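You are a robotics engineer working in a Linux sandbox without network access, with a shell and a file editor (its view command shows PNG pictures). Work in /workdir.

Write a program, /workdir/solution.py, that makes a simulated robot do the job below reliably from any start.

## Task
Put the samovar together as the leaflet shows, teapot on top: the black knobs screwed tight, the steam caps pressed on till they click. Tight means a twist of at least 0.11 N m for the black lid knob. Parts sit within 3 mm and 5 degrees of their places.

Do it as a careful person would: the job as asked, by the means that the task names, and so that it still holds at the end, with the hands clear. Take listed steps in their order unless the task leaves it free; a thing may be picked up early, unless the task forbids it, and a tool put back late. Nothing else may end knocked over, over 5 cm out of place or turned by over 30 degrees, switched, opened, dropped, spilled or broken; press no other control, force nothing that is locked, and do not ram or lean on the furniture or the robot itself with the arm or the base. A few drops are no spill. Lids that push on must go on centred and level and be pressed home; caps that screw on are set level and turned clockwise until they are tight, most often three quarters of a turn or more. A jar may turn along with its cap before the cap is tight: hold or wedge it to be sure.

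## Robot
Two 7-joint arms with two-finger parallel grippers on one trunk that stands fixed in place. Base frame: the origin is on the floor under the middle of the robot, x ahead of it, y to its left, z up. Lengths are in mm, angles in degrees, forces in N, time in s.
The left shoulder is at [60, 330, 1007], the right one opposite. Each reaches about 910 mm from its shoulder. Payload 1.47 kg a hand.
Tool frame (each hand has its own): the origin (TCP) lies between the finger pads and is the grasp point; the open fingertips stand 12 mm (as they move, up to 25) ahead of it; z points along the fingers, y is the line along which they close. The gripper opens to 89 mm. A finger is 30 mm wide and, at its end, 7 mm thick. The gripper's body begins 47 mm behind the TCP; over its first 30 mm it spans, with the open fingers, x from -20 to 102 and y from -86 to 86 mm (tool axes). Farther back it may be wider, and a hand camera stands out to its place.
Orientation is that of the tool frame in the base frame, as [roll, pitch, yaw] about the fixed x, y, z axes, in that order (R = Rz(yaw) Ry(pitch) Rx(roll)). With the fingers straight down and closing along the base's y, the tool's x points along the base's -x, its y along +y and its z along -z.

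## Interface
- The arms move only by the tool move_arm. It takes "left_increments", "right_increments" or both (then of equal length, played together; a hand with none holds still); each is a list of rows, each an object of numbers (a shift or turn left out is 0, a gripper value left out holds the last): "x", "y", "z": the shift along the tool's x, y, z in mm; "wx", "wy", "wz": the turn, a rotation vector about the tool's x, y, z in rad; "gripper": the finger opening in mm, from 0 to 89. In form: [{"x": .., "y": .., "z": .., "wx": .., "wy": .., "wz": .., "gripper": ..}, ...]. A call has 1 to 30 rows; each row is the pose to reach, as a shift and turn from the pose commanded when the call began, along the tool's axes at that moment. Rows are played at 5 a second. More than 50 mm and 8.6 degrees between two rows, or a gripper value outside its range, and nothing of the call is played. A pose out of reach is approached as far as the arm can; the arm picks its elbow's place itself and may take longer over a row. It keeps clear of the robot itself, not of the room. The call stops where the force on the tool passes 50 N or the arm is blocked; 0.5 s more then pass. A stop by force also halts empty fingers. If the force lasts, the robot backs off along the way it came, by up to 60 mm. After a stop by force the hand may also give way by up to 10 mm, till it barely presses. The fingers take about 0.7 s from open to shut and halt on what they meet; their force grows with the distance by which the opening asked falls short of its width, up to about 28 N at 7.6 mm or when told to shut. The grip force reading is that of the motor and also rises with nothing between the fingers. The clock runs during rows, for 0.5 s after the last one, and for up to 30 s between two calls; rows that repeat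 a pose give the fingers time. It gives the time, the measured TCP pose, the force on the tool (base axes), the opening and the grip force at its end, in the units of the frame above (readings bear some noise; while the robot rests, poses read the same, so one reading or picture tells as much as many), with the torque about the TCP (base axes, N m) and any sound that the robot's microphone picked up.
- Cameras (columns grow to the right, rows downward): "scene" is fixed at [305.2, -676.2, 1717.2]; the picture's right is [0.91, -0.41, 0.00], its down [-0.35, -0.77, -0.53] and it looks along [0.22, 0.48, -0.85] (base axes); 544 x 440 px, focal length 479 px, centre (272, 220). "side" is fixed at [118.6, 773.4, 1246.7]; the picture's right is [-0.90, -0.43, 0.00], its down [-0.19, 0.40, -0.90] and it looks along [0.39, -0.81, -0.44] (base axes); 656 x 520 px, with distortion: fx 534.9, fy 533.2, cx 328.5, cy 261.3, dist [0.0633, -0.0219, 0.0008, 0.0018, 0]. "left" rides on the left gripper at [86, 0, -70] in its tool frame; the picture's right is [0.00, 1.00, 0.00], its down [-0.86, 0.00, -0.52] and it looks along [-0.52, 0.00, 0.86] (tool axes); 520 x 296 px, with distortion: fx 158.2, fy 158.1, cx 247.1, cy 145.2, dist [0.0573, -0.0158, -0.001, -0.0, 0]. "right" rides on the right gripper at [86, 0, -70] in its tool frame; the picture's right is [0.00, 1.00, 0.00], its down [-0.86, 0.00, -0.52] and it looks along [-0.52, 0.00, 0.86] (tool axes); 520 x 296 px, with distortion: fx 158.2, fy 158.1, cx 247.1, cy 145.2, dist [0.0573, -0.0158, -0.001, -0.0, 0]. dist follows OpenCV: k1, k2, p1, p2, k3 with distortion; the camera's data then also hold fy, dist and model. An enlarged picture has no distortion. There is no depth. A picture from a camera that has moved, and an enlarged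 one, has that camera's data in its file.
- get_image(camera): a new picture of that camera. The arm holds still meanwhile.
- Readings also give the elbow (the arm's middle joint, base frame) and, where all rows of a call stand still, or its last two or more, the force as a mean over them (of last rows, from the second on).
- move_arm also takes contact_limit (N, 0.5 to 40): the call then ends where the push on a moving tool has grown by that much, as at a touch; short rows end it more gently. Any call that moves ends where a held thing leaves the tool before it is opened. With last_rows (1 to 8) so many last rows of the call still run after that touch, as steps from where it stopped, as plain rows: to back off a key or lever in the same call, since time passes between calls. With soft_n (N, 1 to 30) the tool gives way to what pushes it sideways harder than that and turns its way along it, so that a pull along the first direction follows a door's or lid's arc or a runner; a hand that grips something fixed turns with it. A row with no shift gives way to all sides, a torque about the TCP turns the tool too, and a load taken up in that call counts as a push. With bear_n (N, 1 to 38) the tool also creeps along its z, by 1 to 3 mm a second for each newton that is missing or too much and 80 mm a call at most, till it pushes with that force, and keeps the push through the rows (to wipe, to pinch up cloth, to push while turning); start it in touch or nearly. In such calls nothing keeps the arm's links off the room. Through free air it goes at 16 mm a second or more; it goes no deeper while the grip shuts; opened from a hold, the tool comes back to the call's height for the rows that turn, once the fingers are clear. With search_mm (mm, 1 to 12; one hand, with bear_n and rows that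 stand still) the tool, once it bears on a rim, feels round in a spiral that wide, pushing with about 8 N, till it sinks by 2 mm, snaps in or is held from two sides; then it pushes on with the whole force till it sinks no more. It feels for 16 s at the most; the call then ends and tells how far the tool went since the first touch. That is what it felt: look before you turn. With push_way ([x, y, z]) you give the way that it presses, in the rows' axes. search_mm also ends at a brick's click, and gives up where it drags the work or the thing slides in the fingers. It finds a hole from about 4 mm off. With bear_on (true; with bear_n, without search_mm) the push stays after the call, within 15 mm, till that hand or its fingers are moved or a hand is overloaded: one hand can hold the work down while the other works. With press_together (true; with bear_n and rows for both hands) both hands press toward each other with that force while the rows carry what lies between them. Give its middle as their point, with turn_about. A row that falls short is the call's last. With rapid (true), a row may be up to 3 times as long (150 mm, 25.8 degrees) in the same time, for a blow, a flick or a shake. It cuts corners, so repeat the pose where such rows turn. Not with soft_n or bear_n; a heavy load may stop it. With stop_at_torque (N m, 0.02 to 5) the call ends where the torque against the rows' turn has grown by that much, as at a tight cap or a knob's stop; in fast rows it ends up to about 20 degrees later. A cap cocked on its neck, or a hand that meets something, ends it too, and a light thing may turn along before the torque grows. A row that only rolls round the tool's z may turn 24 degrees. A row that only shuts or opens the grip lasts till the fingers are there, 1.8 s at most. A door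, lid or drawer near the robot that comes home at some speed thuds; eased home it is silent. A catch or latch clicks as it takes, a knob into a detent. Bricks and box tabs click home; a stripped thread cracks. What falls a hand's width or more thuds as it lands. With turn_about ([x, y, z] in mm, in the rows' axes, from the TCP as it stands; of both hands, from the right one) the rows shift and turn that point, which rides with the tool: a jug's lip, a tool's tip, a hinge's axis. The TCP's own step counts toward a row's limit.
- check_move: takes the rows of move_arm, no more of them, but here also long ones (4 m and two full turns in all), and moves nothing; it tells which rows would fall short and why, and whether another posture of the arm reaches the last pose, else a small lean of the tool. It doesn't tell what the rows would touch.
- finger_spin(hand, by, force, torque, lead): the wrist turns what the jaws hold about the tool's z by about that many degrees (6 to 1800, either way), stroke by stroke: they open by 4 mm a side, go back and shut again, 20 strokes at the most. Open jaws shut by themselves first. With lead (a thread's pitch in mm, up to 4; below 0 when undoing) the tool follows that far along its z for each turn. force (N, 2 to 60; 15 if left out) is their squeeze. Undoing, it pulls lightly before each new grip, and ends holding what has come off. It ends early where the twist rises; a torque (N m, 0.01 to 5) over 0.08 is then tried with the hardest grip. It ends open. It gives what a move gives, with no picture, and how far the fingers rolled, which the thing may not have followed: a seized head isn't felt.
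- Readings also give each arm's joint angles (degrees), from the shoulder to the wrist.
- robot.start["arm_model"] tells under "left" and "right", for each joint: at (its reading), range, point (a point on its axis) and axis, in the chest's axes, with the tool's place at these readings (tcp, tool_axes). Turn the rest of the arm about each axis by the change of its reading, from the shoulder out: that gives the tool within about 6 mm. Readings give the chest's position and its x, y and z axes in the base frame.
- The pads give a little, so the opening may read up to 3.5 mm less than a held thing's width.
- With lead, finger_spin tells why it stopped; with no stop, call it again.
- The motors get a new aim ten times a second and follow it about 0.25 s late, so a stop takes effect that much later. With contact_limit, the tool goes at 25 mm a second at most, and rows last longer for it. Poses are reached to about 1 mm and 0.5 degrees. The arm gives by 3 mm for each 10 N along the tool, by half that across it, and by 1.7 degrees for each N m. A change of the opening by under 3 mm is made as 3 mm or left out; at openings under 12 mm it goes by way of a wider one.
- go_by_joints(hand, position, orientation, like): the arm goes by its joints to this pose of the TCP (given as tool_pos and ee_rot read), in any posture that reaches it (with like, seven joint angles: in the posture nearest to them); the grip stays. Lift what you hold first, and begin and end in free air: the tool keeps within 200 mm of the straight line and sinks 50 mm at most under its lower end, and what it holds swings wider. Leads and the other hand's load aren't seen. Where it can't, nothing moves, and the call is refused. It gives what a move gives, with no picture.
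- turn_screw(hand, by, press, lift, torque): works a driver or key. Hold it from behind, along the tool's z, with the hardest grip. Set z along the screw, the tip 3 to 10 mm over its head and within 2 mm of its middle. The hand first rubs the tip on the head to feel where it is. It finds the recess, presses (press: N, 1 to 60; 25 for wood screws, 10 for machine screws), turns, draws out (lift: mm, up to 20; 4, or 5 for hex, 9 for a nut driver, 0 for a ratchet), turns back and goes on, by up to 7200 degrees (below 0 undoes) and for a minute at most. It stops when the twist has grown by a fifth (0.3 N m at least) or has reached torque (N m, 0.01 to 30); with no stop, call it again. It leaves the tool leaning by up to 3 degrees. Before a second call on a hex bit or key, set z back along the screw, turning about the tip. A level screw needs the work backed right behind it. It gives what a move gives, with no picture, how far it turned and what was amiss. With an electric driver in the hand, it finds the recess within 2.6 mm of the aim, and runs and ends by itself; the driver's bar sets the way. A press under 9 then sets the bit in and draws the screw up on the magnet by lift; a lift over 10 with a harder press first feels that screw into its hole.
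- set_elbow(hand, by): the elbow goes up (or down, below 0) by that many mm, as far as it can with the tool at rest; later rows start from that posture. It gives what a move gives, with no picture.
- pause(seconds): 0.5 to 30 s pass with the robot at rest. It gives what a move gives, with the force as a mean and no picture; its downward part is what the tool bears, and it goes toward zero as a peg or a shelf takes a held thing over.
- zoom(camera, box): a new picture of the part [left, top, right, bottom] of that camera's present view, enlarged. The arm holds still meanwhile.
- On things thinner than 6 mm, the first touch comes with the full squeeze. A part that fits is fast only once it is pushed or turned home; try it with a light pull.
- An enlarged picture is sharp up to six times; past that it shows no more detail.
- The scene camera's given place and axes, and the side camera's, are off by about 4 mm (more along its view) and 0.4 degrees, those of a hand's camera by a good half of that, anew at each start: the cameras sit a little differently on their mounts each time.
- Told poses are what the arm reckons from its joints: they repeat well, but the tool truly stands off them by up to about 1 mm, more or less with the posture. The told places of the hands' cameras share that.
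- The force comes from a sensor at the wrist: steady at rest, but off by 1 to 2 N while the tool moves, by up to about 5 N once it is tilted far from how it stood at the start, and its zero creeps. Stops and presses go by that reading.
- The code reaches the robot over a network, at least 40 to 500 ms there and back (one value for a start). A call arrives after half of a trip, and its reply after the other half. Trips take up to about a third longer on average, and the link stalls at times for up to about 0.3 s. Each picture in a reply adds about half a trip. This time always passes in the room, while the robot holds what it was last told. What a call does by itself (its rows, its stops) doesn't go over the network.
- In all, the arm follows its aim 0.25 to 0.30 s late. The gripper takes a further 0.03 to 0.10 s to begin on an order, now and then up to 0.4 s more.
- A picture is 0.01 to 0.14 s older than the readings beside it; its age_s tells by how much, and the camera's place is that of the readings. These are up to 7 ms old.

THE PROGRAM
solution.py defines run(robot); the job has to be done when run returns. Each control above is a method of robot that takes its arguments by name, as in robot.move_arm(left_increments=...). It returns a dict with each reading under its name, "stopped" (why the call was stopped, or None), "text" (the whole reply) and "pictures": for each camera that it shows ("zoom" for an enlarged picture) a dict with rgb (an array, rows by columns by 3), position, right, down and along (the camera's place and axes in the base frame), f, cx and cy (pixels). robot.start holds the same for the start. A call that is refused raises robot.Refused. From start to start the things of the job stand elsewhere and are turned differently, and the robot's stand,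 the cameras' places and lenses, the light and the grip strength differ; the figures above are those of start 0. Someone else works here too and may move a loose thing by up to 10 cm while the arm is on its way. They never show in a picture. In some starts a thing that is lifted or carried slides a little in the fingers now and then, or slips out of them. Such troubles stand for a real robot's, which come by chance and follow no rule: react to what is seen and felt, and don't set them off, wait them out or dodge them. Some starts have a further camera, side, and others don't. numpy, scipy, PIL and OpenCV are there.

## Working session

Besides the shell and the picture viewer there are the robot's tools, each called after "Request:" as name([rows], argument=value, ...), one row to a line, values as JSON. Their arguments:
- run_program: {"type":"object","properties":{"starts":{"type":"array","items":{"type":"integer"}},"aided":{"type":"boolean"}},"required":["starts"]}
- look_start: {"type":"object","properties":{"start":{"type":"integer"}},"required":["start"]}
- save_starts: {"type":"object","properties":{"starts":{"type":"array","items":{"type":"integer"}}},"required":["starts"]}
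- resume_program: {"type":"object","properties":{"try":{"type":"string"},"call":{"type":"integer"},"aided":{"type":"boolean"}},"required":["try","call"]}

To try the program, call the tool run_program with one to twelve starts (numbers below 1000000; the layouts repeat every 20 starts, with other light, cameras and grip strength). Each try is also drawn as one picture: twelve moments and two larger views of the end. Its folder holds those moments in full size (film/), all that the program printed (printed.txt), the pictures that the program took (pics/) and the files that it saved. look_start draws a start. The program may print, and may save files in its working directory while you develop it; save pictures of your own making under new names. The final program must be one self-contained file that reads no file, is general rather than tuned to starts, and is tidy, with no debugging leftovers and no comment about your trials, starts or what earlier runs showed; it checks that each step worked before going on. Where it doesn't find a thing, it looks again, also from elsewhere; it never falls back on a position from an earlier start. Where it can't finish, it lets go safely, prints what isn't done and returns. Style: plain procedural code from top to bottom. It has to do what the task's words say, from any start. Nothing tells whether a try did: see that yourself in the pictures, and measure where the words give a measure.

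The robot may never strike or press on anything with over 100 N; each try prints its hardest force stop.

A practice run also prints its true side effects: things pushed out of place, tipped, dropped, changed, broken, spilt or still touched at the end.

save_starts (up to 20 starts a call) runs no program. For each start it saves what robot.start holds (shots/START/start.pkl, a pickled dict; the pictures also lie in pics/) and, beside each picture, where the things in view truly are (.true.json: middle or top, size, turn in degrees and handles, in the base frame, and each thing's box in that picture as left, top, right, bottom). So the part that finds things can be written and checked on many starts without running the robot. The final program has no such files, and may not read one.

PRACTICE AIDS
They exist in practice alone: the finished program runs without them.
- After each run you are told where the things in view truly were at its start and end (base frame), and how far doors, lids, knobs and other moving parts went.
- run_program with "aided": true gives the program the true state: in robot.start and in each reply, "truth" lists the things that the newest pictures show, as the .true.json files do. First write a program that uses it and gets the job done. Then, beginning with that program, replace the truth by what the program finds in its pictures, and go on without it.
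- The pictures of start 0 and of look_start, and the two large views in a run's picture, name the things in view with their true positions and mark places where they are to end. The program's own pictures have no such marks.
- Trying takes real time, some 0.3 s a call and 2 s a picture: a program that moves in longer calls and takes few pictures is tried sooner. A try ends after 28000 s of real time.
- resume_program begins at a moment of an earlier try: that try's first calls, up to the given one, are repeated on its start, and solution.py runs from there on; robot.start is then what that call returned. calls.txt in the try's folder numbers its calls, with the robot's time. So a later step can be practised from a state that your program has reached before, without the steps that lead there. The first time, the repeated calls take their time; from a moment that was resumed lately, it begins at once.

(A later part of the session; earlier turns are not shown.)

```bash
cd /workdir; cat dev/f_look.py dev/g_plan.py
```

```text
# ---------------------------------------------------------------- looking

SPINS = (0, 45, -45)
# Each view of the boiler: the turn from the arm's heading, the slant, the distance and the tool's tilt.
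BOILER_VIEWS = ((-145, 50, 230, -30), (-100, 5, 200, 30), (-50, 35, 230, -20), (0, 0, 200, 35), (45, 10, 290, 0),
                (95, 45, 230, -25), (140, 0, 200, 25))


def camera_pose(picture):
    pose = shift(*picture["position"])
    pose[:3, :3] = np.column_stack([picture["right"], picture["down"], picture["along"]])
    pose[:3, :3] = Rotation.from_matrix(pose[:3, :3]).as_matrix()
    return pose


def hand_solids(arm):
    return [block("grey", box[0:2], box[2:4], box[4:6], arm.pose) for box in hand_boxes(arm.opening)[:9]]


def zoomed(arm, box):
    picture = cell.robot.zoom(camera=arm.hand, box=[int(round(edge)) for edge in box])["pictures"]["zoom"]
    return dict(picture, arm=arm, tool=arm.pose, camera=arm.pose @ arm.mount, hand=hand_solids(arm))


def look_at(arm, points, margin=12.0):
    """An enlarged picture from a hand's camera that takes in the points."""
    whole = dict(arm.lens, camera=arm.pose @ arm.mount)
    pixels, depth = project(whole, points)
    size = np.array(whole["rgb"].shape[1::-1], float)
    border = margin * whole["f"] / max(np.median(depth), 50)
    low, high = (pixels.min(0) - border).clip(0, size), (pixels.max(0) + border).clip(0, size)
    half = size / 2 * np.clip(((high - low) / size).max(), 1 / 6, 0.9)
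    middle = ((low + high) / 2).clip(half, size - half)
    return zoomed(arm, (*(middle - half), *(middle + half)))


def screens(arm, *without):
    """What may stand between a hand's camera and the things that it looks at."""
    result = hand_solids(arm)
    for thing in others(*without):
        if not thing.missing:
            result += posed(SHAPES[thing.name], arm.pose @ arm.hold if thing is arm.load else thing.pose)
    return result


def viewpoint(point, azimuth, slant, distance, tilt=0.0):
    """The tool pose whose camera sees a point from an azimuth, slanted off the vertical."""
    eye = shift(*point) @ turn(z=azimuth) @ turn(y=slant) @ shift(z=distance)
    return shift(*eye[:3, 3]) @ downward(azimuth, tilt) @ shift(-86, 0, 70)


def cheapest(options, further, patience=5):
    """Of (cost, item) pairs the best one, once further(item) -> (cost, result) is added."""
    best = np.inf, None
    for cost, item in sorted(options, key=lambda option: option[0]):
        if cost >= best[0] or patience == 0:
            break
        more, result = further(item)
        patience -= more < np.inf
        if cost + more < best[0]:
            best = cost + more, result
    return best


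def overlook(arm, point, height, spin, slant=0):
    """Bring a hand's camera to look down on a point, about as asked. Tells whether there was room for that."""
    azimuth, balls, options = bearing(point - arm.shoulder) + spin, scenery(), []
    for rise, angle in product((0, 50, 100), range(-40, 21, 5)):
        pose = viewpoint(point, azimuth, angle, (height + rise) / np.cos(np.radians(angle)), 15 - angle)
        options.append((strain(arm, pose) + abs(angle - slant) / 8 + rise / 10, pose))
    pose = cheapest(options, lambda pose: (0 if free_gap(arm, pose, WIDEST, balls) > 20 else np.inf, pose))[1]
    if pose is not None:
        travel(arm, pose, WIDEST)
    return pose is not None


def survey(spin):
    """Pictures of the whole table from above; each hand takes its own half."""
    views = []
    for arm in sorted(cell.arms.values(), key=lambda arm: arm is not cell.working):
        for back, out in ((445, 150), (145, 150), (220, 450), (445, 450)):
            point = np.array([cell.top[1, 0] - back, cell.top[:, 1].mean() + arm.side * out, cell.table])
            if overlook(arm, point, 430, spin, -15 if spin else 0):
                views.append(zoomed(arm, (arm.lens["cx"] - 147, 0, arm.lens["cx"] + 147, 167)))
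    return views


def accounted(*without):
    return [thing for thing in others(*without) if not thing.missing]


def look_for(thing, views, fallen=False):
    """Find a thing in the views and note its pose; what is fitted to the boiler has gone along with that."""
    riders = [other for other in others() if thing is cell.boiler and other.fitted and other is not thing]
    pose = find(thing.name, views, accounted(thing, *riders), fallen and thing.name in PARTS)
    thing.missing = pose is None
    if pose is not None:
        for rider in riders:
            rider.pose = pose @ inverse(thing.pose) @ rider.pose
        thing.pose = pose


def examine(thing, fallen):
    """Look at a part closely from two sides, to settle how it lies."""
    cloud = place(thing.pose, CLOUDS[thing.name])
    arm = cell.arms["left" if cloud[:, 1].mean() > 0 else "right"]
    views = [look_at(arm, cloud, 35) for spin in (-45, 45) if overlook(arm, cloud.mean(0), 230, spin, -15)]
    if views:
        look_for(thing, views, fallen)


def take_stock(views, fallen):
    """See whether the things on the table are where they were, and find those that are not."""
    for thing in accounted():
        if thing is cell.boiler or not (thing.fitted or thing.seated):
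            known = accounted(thing)
            thing.missing = not judge(scenes_of(views, known), thing.name, thing.pose, 3, known)[1]
    sought = [thing for thing in cell.things if thing.missing]
    for thing in sought:
        look_for(thing, views, fallen)
    for thing in sought:
        if not thing.missing and thing.name in PARTS and (fallen or thing.name in ("lid", "teapot")):
            examine(thing, fallen)


def search(spins=SPINS):
    """Look over the table, if need be from other sides too, until every thing is accounted for."""
    views = []
    for spin in spins:
        views += survey(spin)
        take_stock(views, True)
        if not any(thing.missing for thing in cell.things if thing.name in PARTS):
            return


def calibrate(arm):
    """Look at the boiler from all sides to learn how the hand's camera sits, and where the boiler is."""
    boiler, views, balls = cell.boiler, [], scenery()
    middle = place(boiler.pose, [0, 0, 165])
    heading = bearing(middle - arm.shoulder)
    for offset in (0, 15):
        for spin, slant, distance, tilt in BOILER_VIEWS:
            poses = [viewpoint(middle, heading + spin + offset, slant - lack, distance, tilt * scale + lack)
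                     for scale in (1, 0.6, 0.2) for lack in (0, 12, -12, 24, -24, 36)]
            poses = [pose for pose in poses if strain(arm, pose) < 30 and free_gap(arm, pose, WIDEST, balls) > 20]
            if poses:
                travel(arm, poses[0], WIDEST)
                views.append(look_at(arm, place(boiler.pose, CLOUDS["boiler"][CLOUDS["boiler"][:, 2] > 60]), 5))
        correction, pose, share = fit_mount(views, boiler.pose)
        if len(views) > 4 and share > 0.66:
            break
    if share < 0.45:
        raise Trouble(f"the {arm.hand} camera did not get a good look at the boiler")
    arm.mount, boiler.pose, cell.table = arm.mount @ correction, pose, pose[2, 3]


def get_bearings():
    """Find the table, the leaflet and the boiler, set the cameras right by the boiler, then find the parts."""
    views = [dict(arm.lens, arm=arm, camera=camera_pose(arm.lens)) for arm in cell.arms.values()]
    for view in views:
        view["arm"].tint = table_tint([view])
    measure_table(views)
    park(cell.arms["right"])
    views = []
    for spin in SPINS:
        views += survey(spin)
        for arm in cell.arms.values():
            arm.tint = table_tint([view for view in views if view["arm"] is arm])
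        measure_table(views)
        for thing in cell.leaflet, cell.boiler:
            look_for(thing, views)
        if len(accounted()) == 2:
            break
    if cell.boiler.missing:
        raise Trouble("the boiler is not to be found")
    for arm in sorted(cell.arms.values(), key=lambda arm: arm is not cell.working):
        calibrate(arm)
    cell.leaflet.missing = True
    take_stock([dict(view, camera=view["tool"] @ view["arm"].mount) for view in views], False)
    if any(thing.missing for thing in cell.things):
        search(SPINS[1:])


# ---------------------------------------------------------------- choosing a hand and a grip

TILTS = (0, 8, -8, 16, -16, 24, -24, 32, -32, 40)
STEEPEST = 61


def pinch(contact, width, depth, azimuths=(0,), tilts=TILTS, offset=0):
    """Where the pads take a part, how far apart, how much lower they reach, how the hand may stand, and how far
    from their middle they take it."""
    return SimpleNamespace(**locals())


def part(title, *pinches):
    """The last of the pinches also serves to stand the part up when it has fallen over."""
    return SimpleNamespace(**locals())


PARTS = {
    "plug": part("tap plug", pinch((0, 0, 47), 35.7, 12, (90,))),
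    "pan": part("ash pan", pinch((54, 0, 9.6), 16.5, 7, (180,), (62,)),
                pinch((-8, 0, 11), 50.6, 7.5, (0, 180), (0, 12, -12, 24))),
    "tube": part("fire tube", pinch((0, 0, 132), 44, 18), pinch((0, 0, 110), 44, 0, tilts=())),
    "basket": part("charcoal basket", pinch((0, 0, 108), 42.6, 4.5)),
    "lid": part("samovar lid", pinch((0, 0, 23), 52, 9, range(0, 180, 15))),
    "knob": part("lid knob", pinch((0, 0, 19), 23, 8, offset=7)),
    "cap": part("steam cap", pinch((0, 0, 8), 16, 5.5)),
    "crown": part("teapot crown", pinch((0, 0, 49), 85, 12), pinch((0, 0, 12), 52, 0, tilts=())),
    "teapot": part("teapot", pinch((0, 0, 59), 55, 5, range(0, 360, 15))),
    "strainer": part("tea strainer", pinch((0, 0, 40), 53, 4.5)),
    "teapot lid": part("teapot lid", pinch((0, 0, 22), 16, 7.5), pinch((0, 0, 8), 53, 0, tilts=())),
}


def alike(name, pose):
    """The poses in which a part looks as it does at this one."""
    count = SYMMETRY[name]
    return [pose @ turn(z=index * 360 / count) for index in range(count)]


def make_grip(spot, pose, back, rise):
    """The tool's pose in a part's frame: at the part, drawn back from it, and raised to look at it."""
    near = backed(pose, back)
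    over = raised(near, max(rise - place(near, [0, 0, fingertip(spot.width)])[2], 0)) if rise else backed(near, 20)
    return SimpleNamespace(pose=pose, near=near, over=over, contact=np.array(spot.contact, float), width=spot.width,
                           wide=min(spot.width + 16, WIDEST), slack=min(spot.width + 7, WIDEST))


def keeps_off(name, grip):
    """Whether only the pads touch the part."""
    return all(box_gap(grip.pose, hand_boxes(grip.width + slack), balls_of(name, np.eye(4))) > gap
               for slack, gap in ((6, 1.5), (16, 3)))


def grips(name):
    """The ways to hold an upright part, each with its cost."""
    for spot in PARTS[name].pinches:
        for tilt, azimuth in product(spot.tilts, spot.azimuths):
            sine, cosine = abs(np.sin(np.radians(tilt))), np.cos(np.radians(tilt))
            inward = min(15, spot.depth / max(2 * sine, 1e-6))
            along, overlap = np.sign(tilt) * (15 - inward) or spot.offset, (spot.depth - inward * sine) / cosine
            pose = shift(*spot.contact) @ downward(azimuth, tilt) @ shift(along, 0, overlap - fingertip(spot.width))
            grip = make_grip(spot, pose, spot.depth + 14, HEIGHTS[name] + 22)
            if keeps_off(name, grip):
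                yield abs(tilt) / 5, grip


def slanted_grips(name, tilt, roll=0):
    """The ways to hold a fallen part with the tool at an angle to its axis, each with its cost."""
    spot = PARTS[name].pinches[-1]
    for azimuth, along, overlap in product(spot.azimuths, (0, 5, 10, -5, -10), (12, 7, 4, 2.5)):
        pose = shift(*spot.contact) @ downward(azimuth, tilt) @ turn(z=roll)
        grip = make_grip(spot, pose @ shift(-along, 0, overlap - fingertip(spot.width)), spot.width / 2 + 26, None)
        if keeps_off(name, grip):
            yield abs(along) / 3 + 24 / overlap, grip


def backed(pose, distance):
    return pose @ shift(z=-distance)


def drawn_out(goal, pose, distance):
    return shift(*(goal.way * distance)) @ pose


def peeking(goal, tool):
    """The tool moved on past a goal, so that its camera sees that behind a wide load."""
    return shift(*(-goal.peek * tool[:2, 0] / length(tool[:2, 0]))) @ tool


def crowding(arm, poses, opening, balls):
    """What it costs to have the hand so near to other things."""
    if min(table_gap(pose, hand_boxes(opening)) for pose in poses) < 1:
        return np.inf
    gap = 14
    for pose in poses:
        gap = min(gap, arm_gap(arm, pose, opening, balls))
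        if gap < 1:
            return np.inf
    return (14 - gap) ** 2 / 8


def start_stations(pose, grip):
    return [pose @ grip.pose, pose @ grip.near, pose @ grip.over, raised(pose @ grip.pose, 30)]


def end_stations(goal, pose, grip):
    way_in = [drawn_out(goal, pose, distance) @ grip.pose for distance in np.linspace(0, goal.entry + 15, 3)]
    return way_in + [pose @ grip.near, backed(pose @ grip.near, 25), peeking(goal, way_in[-1])]


def best_start(arm, name, standing, grip, balls):
    """The cheapest way to take a thing with a grip: its cost, and the thing's pose as the grip sees it."""
    options = [(max(strain(arm, tool) for tool in start_stations(pose, grip)), pose)
               for pose in alike(name, standing)]
    return cheapest(options, lambda pose: (crowding(arm, start_stations(pose, grip), grip.wide, balls), pose))


def best_end(arm, name, goal, poses, grip, balls):
    """Of a part's poses at a goal the cheapest to bring it to with a grip, after its cost."""
    def cost(pose):
        astray = 0 if goal.side is None else abs(wrap(bearing((pose @ grip.pose)[:3, 0]) - goal.side))
        return max(strain(arm, tool) for tool in end_stations(goal, pose, grip)) + (astray / 12) ** 2

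    def room(pose):
        if box_gap(drawn_out(goal, pose, goal.entry + 15), part_box(name), balls) < 5:
            return np.inf, pose
        return crowding(arm, end_stations(goal, pose, grip), grip.slack, balls), pose

    return cheapest([(cost(pose), pose) for pose in poses], room)


def ways_home(name, goal, balls):
    """The hands and grips that can bring a part to a goal, each with its cost and the part's pose there."""
    ways = []
    for cost, grip in grips(name):
        for arm in cell.arms.values():
            more, end = best_end(arm, name, goal, alike(name, goal.pose), grip, balls)
            if end is not None:
                ways.append((cost + more, SimpleNamespace(arm=arm, grip=grip, goal=goal, end=end)))
    return ways


def best_move(thing, pose, ways, balls):
    """The best of those ways for a thing that stands at a pose, or None."""
    def rate(way):
        cost, start = best_start(way.arm, thing.name, pose, way.grip, balls)
        return cost, SimpleNamespace(thing=thing, start=start, **vars(way))

    return cheapest(ways, rate)[1]


def spot_goal(pose, side=None):
    return SimpleNamespace(host=None, pose=pose, entry=0, way=UP, side=side, peek=0)


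def free_spots(thing, facing, near, balls):
    """Poses on the table, turned like facing, with room round them; those next to a point come first."""
    low = balls[balls[:, 2] < cell.table + HEIGHTS[thing.name] + 60]
    taken = cKDTree(low[:, :2])
    grid = np.stack(np.meshgrid(np.arange(-300, 301, 20), np.arange(-400, 401, 20)), -1).reshape(-1, 2)
    tried = []
    for spot in near[:2] + grid[np.argsort(np.linalg.norm(grid, axis=1))]:
        pose = shift(*spot, cell.table) @ turn(z=bearing(facing[:3, 0]))
        foot = place(pose, CLOUDS[thing.name][::7])[:, :2]
        if (all(length(spot - other) > 25 for other in tried) and over_table(spot, 45)
                and taken.query(foot)[0].min() > 24 and taken.query(spot)[0] > 30):
            tried.append(spot)
            yield pose


def moves_home(thing, goal, balls):
    """The move that takes a thing to its goal, or two with a stop on the table between them, or none."""
    ways = ways_home(thing.name, goal, balls)
    direct = best_move(thing, thing.pose, ways, balls)
    if direct or not ways:
        return [direct] if direct else []
    for spot in islice(free_spots(thing, goal.pose, drawn_out(goal, goal.pose, goal.entry + 30)[:3, 3], balls), 40):
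        second = best_move(thing, spot, ways, balls)
        first = second and best_move(thing, thing.pose, ways_home(thing.name, spot_goal(spot), balls), balls)
        if first:
            return [first, second]
    return []


def room_left(moves, balls):
    """How far the balls are from the hands and their loads at the ends of such moves."""
    gaps = []
    for move in moves:
        tools = start_stations(move.start, move.grip) + end_stations(move.goal, move.end, move.grip)
        gaps += [arm_gap(move.arm, tool, move.grip.wide, balls) for tool in tools]
        gaps += [box_gap(tool @ inverse(move.grip.pose), part_box(move.thing.name), balls) for tool in tools[4:7]]
    return min(gaps)


def move_aside(thing, moves):
    """A move that takes a thing out of the way of those moves, or None."""
    if lean(thing.pose) > 10:
        return righting(thing)
    balls = scenery(thing)
    spots = (spot for spot in free_spots(thing, thing.pose, thing.pose[:3, 3], balls)
             if room_left(moves, balls_of(thing.name, spot)) > 28)
    for spot in islice(spots, 12):
        move = best_move(thing, thing.pose, ways_home(thing.name, spot_goal(spot), balls), balls)
        if move:
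            return move
    return None


def turning_move(arm, thing, grip, tilt, balls):
    """A move that takes a fallen part with a grip and puts it down with the tool at a tilt, after its cost."""
    cost, start = best_start(arm, thing.name, thing.pose, grip, balls)
    if start is None:
        return np.inf, None
    heading, poses = bearing(start[:3, 3] - arm.shoulder), []
    handy = place(shift(*arm.shoulder) @ turn(z=heading), (430, 0, 0))
    for spot, azimuth in product(islice(free_spots(thing, np.eye(4), handy, balls), 30), range(0, 360, 30)):
        pose = downward(azimuth, tilt) @ inverse(grip.pose)
        pose = resting(thing.name, spot @ shift(*-place(pose, CLOUDS[thing.name].mean(0))) @ pose)
        drop = max(2 - table_gap(pose @ grip.pose, hand_boxes(grip.slack)), 0)
        if drop < 14:
            poses.append(raised(pose, drop))
    goal = spot_goal(None, None if tilt else heading + 90)
    more, end = best_end(arm, thing.name, goal, poses, grip, balls)
    if end is None:
        return np.inf, None
    drop = end[2, 3] - resting(thing.name, end)[2, 3]
    return cost + more + drop, SimpleNamespace(arm=arm, thing=thing, grip=grip, goal=goal, start=start, end=end)


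def righting(thing):
    """A move that stands a fallen part up. Failing that, one that lays it on its side or in a handier place."""
    cloud, slope, balls = CLOUDS[thing.name], lean(thing.pose), scenery(thing)
    steady = 0.6 * bearing([cloud[:, 2].mean(), cloud[cloud[:, 2] < 1, 0].max()])
    options = [(90 + cost, (grip, 0)) for roll in (0, 180) for cost, grip in slanted_grips(thing.name, slope, roll)]
    for tilt in slope + np.array([-34, -29, -22, -12, 0, 15]):
        left = max(tilt - STEEPEST, 0)
        if left < steady or slope > 120:
            penalty = 12 * left / steady if left < steady else 40 + abs(left - 90) / 3
            options += [(penalty + cost, (grip, tilt - left)) for cost, grip in slanted_grips(thing.name, tilt)]
    options = [(cost, (arm, thing, *choice, balls)) for cost, choice in options for arm in cell.arms.values()]
    move = cheapest(options, lambda arguments: turning_move(*arguments))[1]
    if move is None:
        raise Trouble("it has fallen over, and no hand can take it as it lies")
    return move


def next_move(thing, goal):
    """What to move now so that a thing gets to its goal: itself, or another part that is in the way."""
    if lean(thing.pose) > 10:
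        return righting(thing)
    moves = moves_home(thing, goal, scenery(thing))
    if moves:
        return moves[0]
    movable = [other for other in others(thing) if other.name in PARTS and not other.fitted]
    moves = moves_home(thing, goal, scenery(thing, *movable))
    gaps = [room_left(moves, balls_of(other.name, other.pose, 6)) if moves else np.inf for other in movable]
    for index in np.argsort(gaps):
        aside = gaps[index] < 20 and move_aside(movable[index], moves)
        if aside:
            return aside
    raise Trouble("no hand can bring it to its place")
```

```bash
cd /workdir; cat dev/h_work.py dev/i_fasten.py dev/y_job.py
```

```text
# ---------------------------------------------------------------- taking and putting

NUDGES = ((0, 0), (0, 0), (0, 1), (0, -1), (1, 0), (-1, 0), (1.4, 1.4), (-1.4, -1.4), (1.4, -1.4), (-1.4, 1.4))


def spin_freedom(thing):
    return 0 if SYMMETRY[thing.name] == ROUND and lean(thing.pose) < 10 else 4


def locate(arm, thing):
    """Look closely at a thing that is about to be taken and correct its pose. Tells whether it was there."""
    view = look_at(arm, place(thing.pose, CLOUDS[thing.name]), 16)
    freedom = (2, 2, 4, 2, 2) if thing.seated else (6, 6, 0.3, 0, 0)
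    pose, share = fit(view, SHAPES[thing.name], thing.pose, (*freedom, spin_freedom(thing)), screens(arm, thing), 14)
    there = share > (0.55 if thing.seated else 0.45)
    if there:
        thing.pose = pose
    return there


def check_hold(arm):
    """See how the load sits between the fingers. Tells whether it could be made out there."""
    name, pose = arm.load.name, arm.pose @ arm.hold
    view = look_at(arm, place(pose, CLOUDS[name]), 12)
    about = arm.pose @ shift(*place(arm.hold, arm.grip.contact))
    best, best_share = pose, 0.38
    for swing in (0, 8, -8, 18, -18):
        guess = about @ turn(y=swing) @ inverse(about) @ pose
        found, share = fit(view, SHAPES[name], guess, (2, 0.5, 2, 0.7, 4, 2), screens(arm, arm.load), 9, about)
        if share > best_share:
            best, best_share = found, share
        if share > 0.58:
            break
    arm.hold = inverse(arm.pose) @ best
    return best is not pose


def confirm_hold(arm):
    if not check_hold(arm):
        raise Trouble("it is not in the fingers as it should be")


def take(move):
    """Go to a thing and close the fingers on it."""
    def miss(reason):
        arm.shunned.append(arm.aim)
        thing.missing, thing.seated = True, False
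        raise Trouble(reason)

    arm, thing, grip = move.arm, move.thing, move.grip
    thing.pose, arm.grip = move.end if thing.seated else move.start, grip
    if wound(arm):
        park(arm)
    travel(arm, thing.pose @ grip.over, grip.wide)
    if not locate(arm, thing):
        miss("it is not where it was")
    arm.way_out = [thing.pose @ grip.near, thing.pose @ grip.over]
    glide(arm, *arm.way_out[::-1])
    if play(arm, [thing.pose @ grip.pose] * 2, contact_limit=3)["stopped"]:
        miss("the fingers met something")
    fingers(arm, 0)
    if not -5 < arm.opening - grip.width < 2:
        miss("the fingers did not close on it")
    arm.hold = inverse(arm.pose) @ thing.pose
    arm.hold[1, 3] -= place(arm.hold, grip.contact)[1]


def lift(arm, thing, offset):
    arm.load, thing.seated, arm.way_out = thing, False, [shift(*offset) @ arm.aim]
    glide(arm, *arm.way_out)
    confirm_hold(arm)


def let_go(arm):
    """Open the fingers and draw the hand back."""
    if arm.load:
        arm.load.pose, arm.load = arm.pose @ arm.hold, None
    arm.way_out = [backed(arm.aim, length(arm.grip.near[:3, 3] - arm.grip.pose[:3, 3]) + 25)]
    fingers(arm, arm.grip.slack)
    glide(arm, *arm.way_out)


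def set_down(arm, pose):
    """Put the load on the table."""
    thing = arm.load
    travel(arm, raised(pose, 22) @ inverse(arm.hold))
    check_hold(arm)
    glide(arm, raised(pose, 10) @ inverse(arm.hold))
    play(arm, [raised(pose, -8) @ inverse(arm.hold)], 5, contact_limit=2)
    let_go(arm)
    upright = shift(*thing.pose[:3, 3]) @ turn(z=bearing(thing.pose[:3, 0]))
    thing.pose = resting(thing.name, upright if lean(thing.pose) < 20 else thing.pose)


def sight(arm, goal):
    """Look at the parts that are to take the load and correct their poses. Gives the correction."""
    guides = [thing for thing in cell.things if thing.fitted and thing.name in goal.guides]
    about = shift(*goal.mouth)
    solids = [item for thing in guides for item in posed(SHAPES[thing.name], inverse(about) @ thing.pose)]
    view = look_at(arm, place(about, ring(goal.span, 0, 10)), 6)
    spin = 3 if "lid" in goal.guides else 1 if goal.name == "pan" else 0
    poses = [about @ turn(z=angle) for angle in ((0, -2.5, 2.5, -5) if spin > 1 else (0,))]
    pose, share = best_fit(view, solids, poses, (2, 2, 0.6, 0, 0, spin), screens(arm, *guides), 5)
    if share < 0.35:
        raise Trouble("the samovar is not where it was")
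    drift = pose @ inverse(about)
    for thing in cell.things:
        if thing.fitted and (thing.name in goal.guides or "boiler" in goal.guides):
            thing.pose = raised(drift @ thing.pose, goal.mouth[2] - pose[2, 3])
    goal.mouth = np.r_[pose[:2, 3], goal.mouth[2]]
    return drift


def slide_home(arm, goal, seat):
    """Line the load up before its seat and slide it in; where it catches, look again and try a little to the side.
    Gives the seat as it was seen."""
    def tool(distance, aside=(0, 0)):
        across = np.column_stack([AHEAD, np.cross(goal.way, AHEAD)]) @ aside
        return shift(*across) @ drawn_out(goal, seat, distance) @ inverse(arm.hold)

    def shortfall():
        return ((arm.pose @ arm.hold)[:3, 3] - seat[:3, 3]) @ goal.way

    height, cell.heard = seat[2, 3], ""
    travel(arm, peeking(goal, tool(goal.entry + 15)))
    for nudge in NUDGES:
        seat = sight(arm, goal) @ raised(seat, height - seat[2, 3])
        if goal.peek:
            glide(arm, tool(goal.entry + 15))
        confirm_hold(arm)
        arm.way_out = [tool(goal.entry + 15, nudge)]
        glide(arm, tool(goal.entry + 8, nudge), tool(goal.entry + 3, nudge))
        for force in (4, 8):
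            play(arm, [tool(-goal.beyond, nudge)], 8, contact_limit=force)
            if arm.opening < 3:
                raise Trouble("it left the fingers")
            if not -1.5 < shortfall() < goal.near:
                check_hold(arm)
            if shortfall() < goal.near or "snap" in cell.heard:
                return seat
            if shortfall() > goal.entry - 4:
                break
        clear = drawn_out(goal, arm.aim, goal.entry + 15 - shortfall())
        glide(arm, clear, peeking(goal, clear))
    raise Trouble("it does not slide home")


def seen_pose(arm, thing):
    """How a part that has been let go sits in its seat."""
    view = look_at(arm, place(thing.pose, CLOUDS[thing.name]))
    freedom = (2, 2, 1.5, 1, 1, spin_freedom(thing))
    pose, share = fit(view, SHAPES[thing.name], thing.pose, freedom, screens(arm, thing), 5)
    if share < 0.4:
        raise Trouble("it is not to be seen in its seat")
    return pose


def inspect(arm, thing):
    error = difference(thing.pose, seen_pose(arm, thing))
    if length(error[:2]) > 3.5 or abs(error[2]) > 2.5 or length(error[3:]) > 4:
        raise Trouble("it does not sit right")
    thing.pose = moved(thing.pose, error * [1, 1, 0, 0, 0, 1])


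# ---------------------------------------------------------------- screwing and pressing

TIGHT = 0.16
PITCH = 1.0


def swing_room(arm, point, sense):
    """How far the hand can swing round a knob one way before the fingers get near the chimney."""
    cloud = np.vstack([place(thing.pose, surface(SHAPES[thing.name], 2)) for thing in others() if thing.fitted])
    near = cloud[np.linalg.norm(cloud - point, axis=1) < 110]
    balls = np.column_stack([near, np.zeros(len(near))])
    for angle in range(4, 68, 4):
        poses = [raised(swung(arm.aim, point, sense * angle), height) for height in (0, -3)]
        if any(strain(arm, pose) == np.inf or arm_gap(arm, pose, opening, balls) < 2
               for pose in poses for opening in (arm.grip.width, arm.grip.slack)):
            break
    return sense * (angle - 4)


def screw_tight(arm):
    """Turn the knob in the fingers clockwise, stroke by stroke, until the wrist feels that it is tight."""
    def stroke(start, end, press):
        angles = np.linspace(start, end, int(abs(end - start) / 8) + 2)[1:]
        depths = press + (turned + (start - angles).clip(0)) * PITCH / 360
        return [swung(raised(middle, -depth), point, each) for each, depth in zip(angles, depths)]

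    def twist():
        return arm.torque[2] + np.cross(arm.pose[:3, 3] - point, arm.force)[2] / 1000

    middle, point = arm.pose, (arm.pose @ arm.hold)[:3, 3]
    first, last = swing_room(arm, point, 1), swing_room(arm, point, -1)
    angle, turned, careful, unloaded = 0.0, 0.0, 0, twist()
    while turned < 1500 and first - last > 10:
        if angle - last < 2:
            fingers(arm, arm.grip.slack)
            glide(arm, *stroke(angle, first, 0))
            angle, unloaded = first, twist()
            fingers(arm, 0)
            if abs(arm.opening - arm.grip.width) > 4:
                raise Trouble("it left the fingers")
        if careful > 0:
            play(arm, stroke(angle, angle - 3, 0) * 2)
            careful -= 1
        elif play(arm, stroke(angle, last, 0.4), stop_at_torque=0.06)["stopped"]:
            careful = 3
        now = difference(middle, arm.pose)[5]
        angle, turned = now, turned + angle - now
        if twist() - unloaded >= TIGHT:
            return
        if twist() - unloaded > 0.05:
            careful = 3
    raise Trouble("it does not get tight")


def square_lid(arm, goal):
    """Tightening a knob turns the lid a little: lead it back by that knob."""
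    lid = fitted("lid")
    for _ in range(4):
        fingers(arm, arm.grip.slack)
        sight(arm, goal)
        angle = np.clip(wrap(bearing(cell.boiler.pose[:3, 0]) - bearing(lid.pose[:3, 0]), 180), -6, 6)
        if abs(angle) < 1.2:
            return
        back = swung(np.eye(4), lid.pose[:3, 3], angle)
        fingers(arm, 0)
        play(arm, [back @ arm.aim] * 3, contact_limit=10)
        for thing in cell.things:
            if thing.fitted and thing.name in goal.guides:
                thing.pose = back @ thing.pose


def fasten_knob(arm, knob, goal):
    screw_tight(arm)
    knob.fitted = True
    try:
        square_lid(arm, goal)
    finally:
        knob.fitted = False


def fasten_cap(arm, cap, goal):
    """Press the cap in the fingers until it clicks; failing that, press it with the shut fingertips."""
    for depth in (9, 14):
        if "snap" not in cell.heard:
            play(arm, [raised(cap.pose, -depth) @ inverse(arm.hold)], 1.5, contact_limit=24)
            play(arm, [raised(arm.pose, 1)])
    if "snap" not in cell.heard:
        let_go(arm)
        top = place(cap.pose, (0, 0, HEIGHTS["cap"]))
        touch = shift(*top - place(arm.aim, (0, 0, fingertip(0)))) @ arm.aim
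        glide(arm, raised(touch, 16), opening=0)
        play(arm, [raised(touch, -12)], 2, contact_limit=26)
        glide(arm, raised(touch, 8))
    if "snap" not in cell.heard and seen_pose(arm, cap)[2, 3] > cap.pose[2, 3] + 1.5:
        raise Trouble("it does not click")


def fasten_pan(arm, pan, goal):
    """The boiler gives way easily: let the pan settle, see how far it really is in, and push it on."""
    for _ in range(4):
        fingers(arm, arm.grip.slack)
        sight(arm, goal)
        pan.pose = goal_of(goal.step).pose
        short = (seen_pose(arm, pan)[:3, 3] - pan.pose[:3, 3]) @ goal.way
        if short < 1:
            return
        fingers(arm, 0)
        play(arm, [drawn_out(goal, arm.aim, -short - 1.5)] * 2, contact_limit=5)


# ---------------------------------------------------------------- the job

def step(name, host, seat, entry, guides, mouth, span, side=None, way=UP, peek=0, near=4, beyond=6, fasten=None):
    """A part and what it sits on. In that host's frame: its seat, how far it slides to get there, the parts that
    lead it in, where and how widely to look at those, the side for the camera and the way back out. Then how far
    to move on to see past it, how near to its seat it has to slide, how far past that to aim, and its fastening."""
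    return SimpleNamespace(**locals())


ON_LID, CHIMNEY = ("lid", "knob", "cap"), ("tube", "basket")
LEAFLET = [
    step("plug", "boiler", TAP_AT @ shift(z=75.6) @ turn(z=90), 24, ("boiler",), (-108, 0, 95), 30, side=180),
    step("pan", "boiler", shift(0, -34.4, 13.2) @ turn(z=-90), 84, ("boiler",), (0, -53, 22), 40, way=(0, -1, 0),
         near=8, beyond=1, fasten=fasten_pan),
    step("tube", "boiler", shift(z=70), 105, ("boiler",), (0, 0, 140), 50),
    step("basket", "tube", shift(z=45), 100, ("tube",), (0, 0, 145), 30),
    step("lid", "boiler", shift(z=168), 59, CHIMNEY, (0, 0, 227), 28, peek=75, near=3),
    *[step("knob", "lid", stud @ shift(z=10.5), 11, ON_LID, (0, 0, 15), 66, bearing(stud[:2, 3]), near=7,
           fasten=fasten_knob) for stud in STUDS],
    *[step("cap", "lid", vent @ shift(z=10.5), 9, ON_LID, (0, 0, 15), 66, bearing(vent[:2, 3]), near=7,
           fasten=fasten_cap) for vent in VENTS],
    step("crown", "lid", shift(z=30), 29, CHIMNEY, (0, 0, 55), 28, peek=35),
    step("teapot", "crown", shift(z=36) @ turn(z=90), 14, ("crown",), (0, 0, 45), 45),
    step("strainer", "teapot", shift(z=29), 34, ("teapot",), (0, 0, 55), 42),
    step("teapot lid", "strainer", shift(z=37), 7, ("teapot", "strainer"), (0, 0, 35), 42, near=3.5),
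]
# The order in which things are looked for: those that are easy to tell apart come first.
THINGS = ("leaflet", "boiler", "lid", "teapot", "tube", "crown", "pan", "basket", "strainer", "teapot lid", "ring",
          "plug", "knob", "knob", "cap", "cap")
MISHAPS = 6


def fitted(name):
    return next(thing for thing in cell.things if thing.name == name and thing.fitted)


def loose(name):
    """A part of that name that is still to be fitted; upright ones first."""
    parts = [thing for thing in accounted() if thing.name == name and not thing.fitted]
    if not parts:
        raise Trouble("it is not to be found")
    return min(parts, key=lambda thing: lean(thing.pose) > 10)


def goal_of(task):
    """A step in the base frame."""
    host = fitted(task.host).pose
    goal = SimpleNamespace(step=task, **vars(task))
    goal.pose, goal.mouth, goal.way = host @ task.seat, place(host, task.mouth), host[:3, :3] @ task.way
    if task.name == "lid":
        goal.pose[:2, 3] = goal.mouth[:2] = fitted("tube").pose[:2, 3]
    if task.name == "teapot":
        goal.pose[:3, :3] = (cell.boiler.pose @ task.seat)[:3, :3]
    if task.side is not None:
        goal.side = task.side + bearing(host[:3, 0])
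    return goal


def relay(move):
    """Take a part from one place on the table to another."""
    arm, thing = move.arm, move.thing
    take(move)
    lift(arm, thing, 30 * UP)
    set_down(arm, move.end)
    if lean(move.start) > 10:
        examine(thing, True)


def mount_part(move):
    """Put a part in its seat, fasten it and check it. One that is there already is fastened or seated anew."""
    arm, thing, goal = move.arm, move.thing, move.goal
    take(move)
    if not (thing.seated and goal.fasten):
        lift(arm, thing, goal.way * (goal.entry + 15) if thing.seated else 30 * UP)
        seat = slide_home(arm, goal, move.end)
        move.end = raised(seat, move.end[2, 3] - seat[2, 3])
    thing.pose, thing.seated, arm.load, arm.way_out = move.end, True, None, [backed(arm.aim, 40)]
    if goal.fasten:
        goal.fasten(arm, thing, goal)
    let_go(arm)
    inspect(arm, thing)
    thing.fitted = True


def free_hand(move):
    """Back the working hand out of where it is, put back what it still holds, and park it."""
    arm = cell.working
    if arm is None:
        return
    order("pause", seconds=1)
    if arm.load and arm.opening < 3:
        arm.load.missing, arm.load = True, None
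    if arm.way_out:
        if not arm.load and 3 < arm.opening < arm.grip.slack - 2:
            fingers(arm, arm.grip.slack)
        if play(arm, arm.way_out, contact_limit=12)["stopped"] and arm.load:
            arm.load.seated = True
            let_go(arm)
    if arm.load:
        set_down(arm, move.start)
    park(arm)


def recover(move):
    """After a mishap see where everything is now. A part that is nowhere on the table may be in its seat."""
    free_hand(move)
    if not (move and move.thing.seated):
        search()
    if move and move.thing.missing and move.goal.host:
        move.thing.missing, move.thing.seated = False, True


def do_step(task):
    """Bring a part to its place, through whatever goes wrong on the way. Tells whether it got there."""
    move, mishaps, upset = None, 0, False
    for _ in range(3 * MISHAPS):
        try:
            if upset:
                recover(move)
                upset = False
            if not (move and move.thing.seated):
                move = next_move(loose(task.name), goal_of(task))
            if move.goal.host:
                mount_part(move)
                return True
            relay(move)
        except Trouble as trouble:
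            print(f"Trouble with the {PARTS[task.name].title}: {trouble}")
            mishaps, upset = mishaps + 1, True
            if mishaps > MISHAPS:
                break
    give_up(move)
    return False


def give_up(move):
    """Put down what is held; where that fails, lower it until it touches something and let go there."""
    try:
        free_hand(move)
    except Trouble:
        arm = cell.working
        if arm.load:
            play(arm, [raised(arm.pose, cell.table - arm.pose[2, 3])], contact_limit=3)
            let_go(arm)


def set_up(robot):
    start = robot.start
    cell.robot, cell.working, cell.table, cell.heard = robot, None, TABLE_HEIGHT, ""
    cell.things = [SimpleNamespace(name=name, pose=None, missing=True, seated=False, fitted=name == "boiler")
                   for name in THINGS]
    cell.leaflet, cell.boiler = cell.things[:2]
    cell.arms = {hand: SimpleNamespace(hand=hand, side=side, load=None, way_out=None, shunned=[])
                 for hand, side in (("left", 1), ("right", -1))}
    note(start)
    for hand, arm in cell.arms.items():
        arm.shoulder = np.array(start["chest position"]) + start["arm_model"][hand]["point"][0]
        arm.aim, arm.lens = arm.pose, start["pictures"][hand]
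        arm.mount = inverse(arm.pose) @ camera_pose(arm.lens)


def assemble(robot):
    set_up(robot)
    left = list(LEAFLET)
    try:
        get_bearings()
        while left and do_step(left[0]):
            left.pop(0)
        if cell.working:
            park(cell.working)
    except Trouble as trouble:
        print(f"Trouble: {trouble}")
    if left:
        print("Not done: " + ", ".join(PARTS[task.name].title for task in left))
    else:
        print("Done: the samovar is put together.")
```

```bash
cd /workdir; cat dev/hooks.py dev/tools.py test/m7.py test/plan.py dev/load.py; cat /tmp/sub.py
```

```text
# ---- development hooks
import os,builtins
LOG=open('log.txt','w',buffering=1)
def print(*a):
    builtins.print(*a,file=LOG)
    if str(a[0]).startswith(('ERROR','Not done','Trouble','Done')): builtins.print(str(a[0])[:110],*a[1:])
DEV=SimpleNamespace(joints=[],n=0,calls=0,views=[],truth=[],label='')
STD={'stopped','text','pictures','truth','time_s','chest position','chest axes'}
class Proxy:
    def __init__(s,r): s.r=r; s.start=r.start; s.Refused=r.Refused
    def __getattr__(s,name):
        f=getattr(s.r,name)
        def g(**kw):
            r=f(**kw); DEV.calls+=1; DEV.last=r
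            if r.get('truth') is not None and name in('zoom','get_image'): DEV.truth=r['truth']
            if 'left_tool_pos' in r:
                h='left' if 'left_increments' in kw or kw.get('hand')=='left' else 'right' if 'right_increments' in kw or kw.get('hand')=='right' else (cell.working.hand if cell.working else 'left')
                DEV.joints.append((DEV.calls,name,h,r[h+'_tool_pos'],r[h+'_ee_rot'],r[h+'_joint angles'],r[h+'_elbow'],r['time_s']))
                rows=kw.get(h+'_increments',[]); opt={k:v for k,v in kw.items() if 'incr' not in k}
                extra={k:v for k,v in r.items() if k not in STD and not k.startswith(('head pan','left_','right_','left j','right j','stopped in'))}
                if name!='zoom' and set(opt)-{'stop_at_torque'} or r['stopped'] or extra or name!='move_arm' and name!='zoom':
                    print(f"    #{DEV.calls} t{r['time_s']:.0f} {name} {h} n{len(rows)} {opt} p{r[h+'_tool_pos']} F{r.get(h+'_mean force',r[h+'_contact_force'])} T{r[h+'_torque']} o{r[h+'_opening']} g{r[h+'_grip_force']}",(r['stopped'] or '').split('; the commanded')[0].replace('the force on the tool changed by as much as was asked','touch')[:200],extra or '')
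            return r
        return g
_fit=fit; _bf=best_fit
def strip(view): return {k:v for k,v in view.items() if k not in('slopes','edge maps','kinds','arm')}|{'hand name':view['arm'].hand,'tint':view['arm'].tint}
def log_fit(who,view,solids,pose,p,share,screens):
    DEV.n+=1; d=difference(pose,p)
    print(f"  fit{DEV.n} #{DEV.calls} {who} {DEV.label} share {share:.2f} d{d} -> {desc(p)}")
    overlay(view,[(solids,p,screens)],1,f"{DEV.n} {who} {DEV.label} {share:.2f}").save(f'fit{DEV.n:03d}.jpg',quality=88)
    DEV.views.append((DEV.n,who,DEV.label,strip(view),pose,p,cell.working.pose if cell.working else None))
def fit(view,solids,pose,freedom,screens=(),search=0.0,about=None):
    p,share=_fit(view,solids,pose,freedom,screens,search,about)
    who=sys._getframe(1).f_code.co_name
    if who not in('fit_mount','<listcomp>','<genexpr>'): log_fit(who,view,solids,pose,p,share,screens)
    return p,share
def best_fit(view,solids,poses,*a):
    p,share=_bf(view,solids,poses,*a); log_fit(sys._getframe(1).f_code.co_name,view,solids,poses[0],p,share,a[1]); return p,share
_lf=look_for
def look_for(thing,views,fallen=False):
    t=time.time(); _lf(thing,views,fallen); print('  look_for',thing.name,len(views),fallen,'NONE' if thing.missing else desc(thing.pose)+' L%.0f'%lean(thing.pose),'%.0fs'%(time.time()-t))
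    if len(views)<3 and views:
        DEV.n+=1; sheet([overlay(v,[] if thing.missing else [(SHAPES[thing.name],thing.pose)],1,f'{DEV.n} examine') for v in views],f'fit{DEV.n:03d}.jpg')
        DEV.views.append((DEV.n,'examine',thing.name,[strip(v) for v in views],thing.pose,[(t.name,t.pose) for t in accounted(thing)],cell.top))
_ts=take_stock
def take_stock(views,fallen):
    before=[(t.name,t.pose,t.missing,t.fitted,t.seated) for t in cell.things]
    _ts(views,fallen); DEV.n+=1; print(f'  stock{DEV.n} #{DEV.calls} missing',[t.name for t in cell.things if t.missing])
    sheet([overlay(v,[(SHAPES[t.name],t.pose) for t in accounted()],1) for v in views[-8:]],f'fit{DEV.n:03d}.jpg',1570)
    DEV.views.append((DEV.n,'stock',fallen,[strip(v) for v in views],before,cell.top,None))
_take=take
def take(move):
    DEV.label=move.thing.name; print('STEP',move.thing.name,'final' if move.goal.host else 'relay','seated'*move.thing.seated,move.arm.hand,desc(move.start@move.grip.pose),desc(move.end@move.grip.pose),move.arm.joints.round(),'real %.0f'%(time.time()-DEV.t0))
    _take(move)
_ds=do_step
def do_step(task):
    i=[t is task for t in LEAFLET].index(True); save_state(i); r=_ds(task); show_truth(task.name); return r
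_rec=recover
def recover(move):
    print('  recover #%d'%DEV.calls); _rec(move)
_st=screw_tight
def screw_tight(arm):
    n=DEV.calls; _st(arm); print('  tight after',DEV.calls-n,'calls',arm.torque,arm.force)
def save_state(tag):
    st={k:v for k,v in vars(cell).items() if k!='robot'}
    pickle.dump((st,DEV.calls),open(f'state_{tag}.pkl','wb')); print(f'  == state {tag} at call {DEV.calls}')
def load_state(robot,path):
    st,DEV.calls=pickle.load(open(path,'rb')); vars(cell).update(st); cell.robot=robot; cell.heard=''; note(robot.start)
def show_truth(*names):
    for t in DEV.truth:
        if NAMES.get(t['name']) in names: print('     truth',NAMES[t['name']],t['centre'],'yaw',t['yaw'],'tilt',t['tilt'],t['foot_top_z'])
_fm=fit_mount
def fit_mount(views,boiler):
    m,p,s=_fm(views,boiler); print('  fit_mount',len(views),'views share %.2f'%s,difference(np.eye(4),m),desc(p))
    DEV.views.append((0,'mount','',[strip(view) for view in views],m,p,None))
    return m,p,s
import os, pickle, glob, json, time, sys
from PIL import Image, ImageDraw
np.set_printoptions(precision=2, suppress=True, linewidth=170)
DEBUG=0
def as_view(c):
    v=dict(c); T=np.eye(4); T[:3,:3]=np.column_stack([c['right'],c['down'],c['along']]); T[:3,3]=c['position']; v['camera']=T; return v
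def overlay(view,items,scale=2,label='',gamma=.7):
    im=(255*(view['rgb']/255.)**gamma).astype(np.uint8)
    I=Image.fromarray(im).resize((int(im.shape[1]*scale),int(im.shape[0]*scale)),Image.BICUBIC); D=ImageDraw.Draw(I)
    for it in items:
        solids,pose=it[:2]; scr=it[2] if len(it)>2 else ()
        pts,px,n=edges_in_view(view,solids,pose,scr)
        if not len(pts): continue
        o,w=match_edges(view,px,n,2.5)
        for p,oo,ww in zip((px+.5)*scale,o,w):
            D.ellipse([p[0]-.8,p[1]-.8,p[0]+.8,p[1]+.8],fill=(0,255,0) if abs(oo)<1.3 and ww>.5 else (255,0,0))
    D.text((3,2),label,fill=(255,255,0))
    return I
def sheet(ims,out='/workdir/pics/m.png',W=2000):
    x=y=h=0; pos=[]
    for i in ims:
        if x+i.width>W: x=0;y+=h;h=0
        pos.append((x,y)); x+=i.width+2; h=max(h,i.height+2)
    M=Image.new('RGB',(min(W,max(p[0]+i.width for p,i in zip(pos,ims))),y+h))
    for i,p in zip(ims,pos): M.paste(i,p)
    M.save(out)
NAMES={'ash pan':'pan','samovar tap plug':'plug','copper fire tube':'tube','charcoal basket':'basket','brass samovar lid':'lid','brass teapot crown':'crown','green teapot':'teapot','tea strainer':'strainer','green teapot lid':'teapot lid','black lid knob':'knob','copper steam cap':'cap','brass samovar boiler':'boiler','samovar leaflet':'leaflet'}
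def rzmap(views,poses,solids,rr,zz,ppm=8,screens=()):
    """edge response of circles (r, z), over the views"""
    r=np.arange(rr[0],rr[1],1/ppm*2); z=np.arange(zz[1],zz[0],-1/ppm*2)
    R,Z=np.meshgrid(r,z); tot=np.zeros(R.shape); cnt=np.zeros(R.shape)
    for v,T in zip(views,poses):
        for a in np.linspace(0,2*np.pi,40,endpoint=False):
            P=np.stack([R*np.cos(a),R*np.sin(a),Z],-1); px=project(v,place(T,P))[0]
            w=project(v,place(T,P+[-np.sin(a)*.2,np.cos(a)*.2,0]))[0]-px; n=w[...,::-1]*[1,-1]/np.linalg.norm(w,axis=-1,keepdims=True)
            s=edge_strength(v,px,n); ok=in_picture(v,px,2)
            tot+=ok*s/(s+12); cnt+=ok
    M=tot/np.maximum(cnt,cnt.max()*.5)
    pk=(M==ndimage.maximum_filter(M,7))&(M>M.max()*.45)
    peaks=sorted([(round(M[i,j],2),round(R[i,j],2),round(Z[i,j],2)) for i,j in zip(*np.nonzero(pk))],reverse=True)[:12]
    im=cv2.applyColorMap((255*M/M.max()).astype(np.uint8),cv2.COLORMAP_INFERNO)[...,::-1]
    I=Image.fromarray(cv2.resize(im,None,fx=2,fy=2)); D=ImageDraw.Draw(I,'RGBA')
    for a in range(int(rr[0])//10*10,int(rr[1]),10): x=(a-rr[0])*ppm; D.line([x,0,x,I.height],fill=(255,255,255,40)); D.text((x+1,I.height-12),str(a))
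    for a in range(int(zz[0])//10*10,int(zz[1]),10): y=(zz[1]-a)*ppm; D.line([0,y,I.width,y],fill=(255,255,255,40)); D.text((1,y),str(a))
    for s in solids:
        if s['depth'] is None and np.allclose(s['at'][:2,3],0) and s['at'][2,2]>.99:
            D.polygon([((a-rr[0])*ppm+1,(zz[1]-b)*ppm+1) for a,b in s['outline']],outline=(0,255,255,160))
    return I,[tuple(map(float,p)) for p in peaks]
YAW0={'lid':270,'teapot':180,'boiler':90}
def truth_pose(t):
    k=NAMES[t['name']]; yaw=t['yaw']+YAW0.get(k,0)
    if k=='boiler': return shift(t['centre'][0],t['centre'][1],t['foot_top_z'][0])@turn(z=yaw)@shift(36.7)
    if k=='leaflet': return shift(*t['centre'][:2],740)@turn(z=t['yaw']+90)@shift(-96.5)
    return shift(t['centre'][0],t['centre'][1],t['foot_top_z'][0])@turn(z=yaw)
def shot_truth(s):
    T={}
    for f in sorted(glob.glob(f'/workdir/shots/{s}/pics/*.true.json')):
        for t in json.load(open(f))['things']: T[(t['name'],tuple(t['centre']))]=t
    return list(T.values())
def things_from(truths):
    cell.things=[SimpleNamespace(name=NAMES[t['name']],pose=truth_pose(t),missing=False,seated=False,fitted='boiler' in t['name']) for t in truths if t['name'] in NAMES]
    cell.boiler=[t for t in cell.things if t.name=='boiler'][0]
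    if not any(t.name=='leaflet' for t in cell.things): cell.things.append(SimpleNamespace(name='leaflet',pose=cell.boiler.pose@shift(100,-290),fitted=False,missing=False,seated=False))
    cell.things.append(SimpleNamespace(name='ring',pose=cell.boiler.pose@shift(-194,-140),fitted=False,missing=False,seated=False))
    cell.top=cell.boiler.pose[:2,3]+np.array([(-270,-598),(317,597)])
def desc(T): return '[%.1f %.1f %.1f | az %.1f lean %.1f]'%(*T[:3,3],bearing(T[:3,0]),min(lean(T),180-lean(T)))
import traceback
FROM=None
def run(robot):
    robot=Proxy(robot); DEV.t0=time.time()
    try:
        if FROM:
            global get_bearings,set_up,LEAFLET
            load_state(robot,FROM[0]); get_bearings=lambda:None; set_up=lambda r:None; del LEAFLET[:FROM[1]]
        assemble(robot); print('real %.0f'%(time.time()-DEV.t0))
    except Exception as e: open('error.txt','w').write(traceback.format_exc()); print('ERROR',repr(e)[:200])
    pickle.dump(DEV.views,open('views.pkl','wb')); pickle.dump(DEV.joints,open('joints.pkl','wb'))
import os
exec(open('dev/load.py').read())
for s in map(int,sys.argv[1:]):
    set_up(SimpleNamespace(start=pickle.load(open(f'shots/{s}/start.pkl','rb'))))
    things_from(shot_truth(s)); out=[]; t0=time.time()
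    for task in LEAFLET[:int(os.environ.get("N",13))]:
        c=[t for t in cell.things if t.name==task.name and not t.fitted]
        goal=goal_of(task)
        if c:
            th=c[0]
            for k in range(6):
                try: p=next_move(th,goal)
                except Trouble: out.append(task.name+':NONE'); break
                out.append(f"{p.thing.name}:{p.arm.hand[0]}{np.degrees(np.arcsin(p.grip.pose[2,0])):.0f}"+('' if p.goal is goal else '->%d,%d'%tuple(p.end[:2,3]-cell.boiler.pose[:2,3])))
                p.thing.pose=p.end
                if p.goal is goal: break
        else: th=SimpleNamespace(name=task.name); cell.things.append(th); out.append(task.name+':unseen')
        th.pose=goal.pose; th.fitted=True
    print(s,cell.boiler.pose[:2,3],' '.join(out),'%.0fs'%(time.time()-t0),flush=True)
import glob as _g
for _f in sorted(_g.glob('/workdir/dev/[a-y]_*.py'))+['/workdir/dev/tools.py']:
    exec(compile(open(_f).read(),_f,'exec'),globals())
def sub(f,a,b,n=1):
    s=open(f).read(); assert s.count(a)>=1,(f,a); open(f,'w').write(s.replace(a,b) if n==0 else s.replace(a,b,n))
def cut(f,a,b,new):
    "replace from a up to (not including) b"
    s=open(f).read(); i=s.index(a); j=s.index(b,i+1) if b else len(s); open(f,'w').write(s[:i]+new+s[j:])
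```

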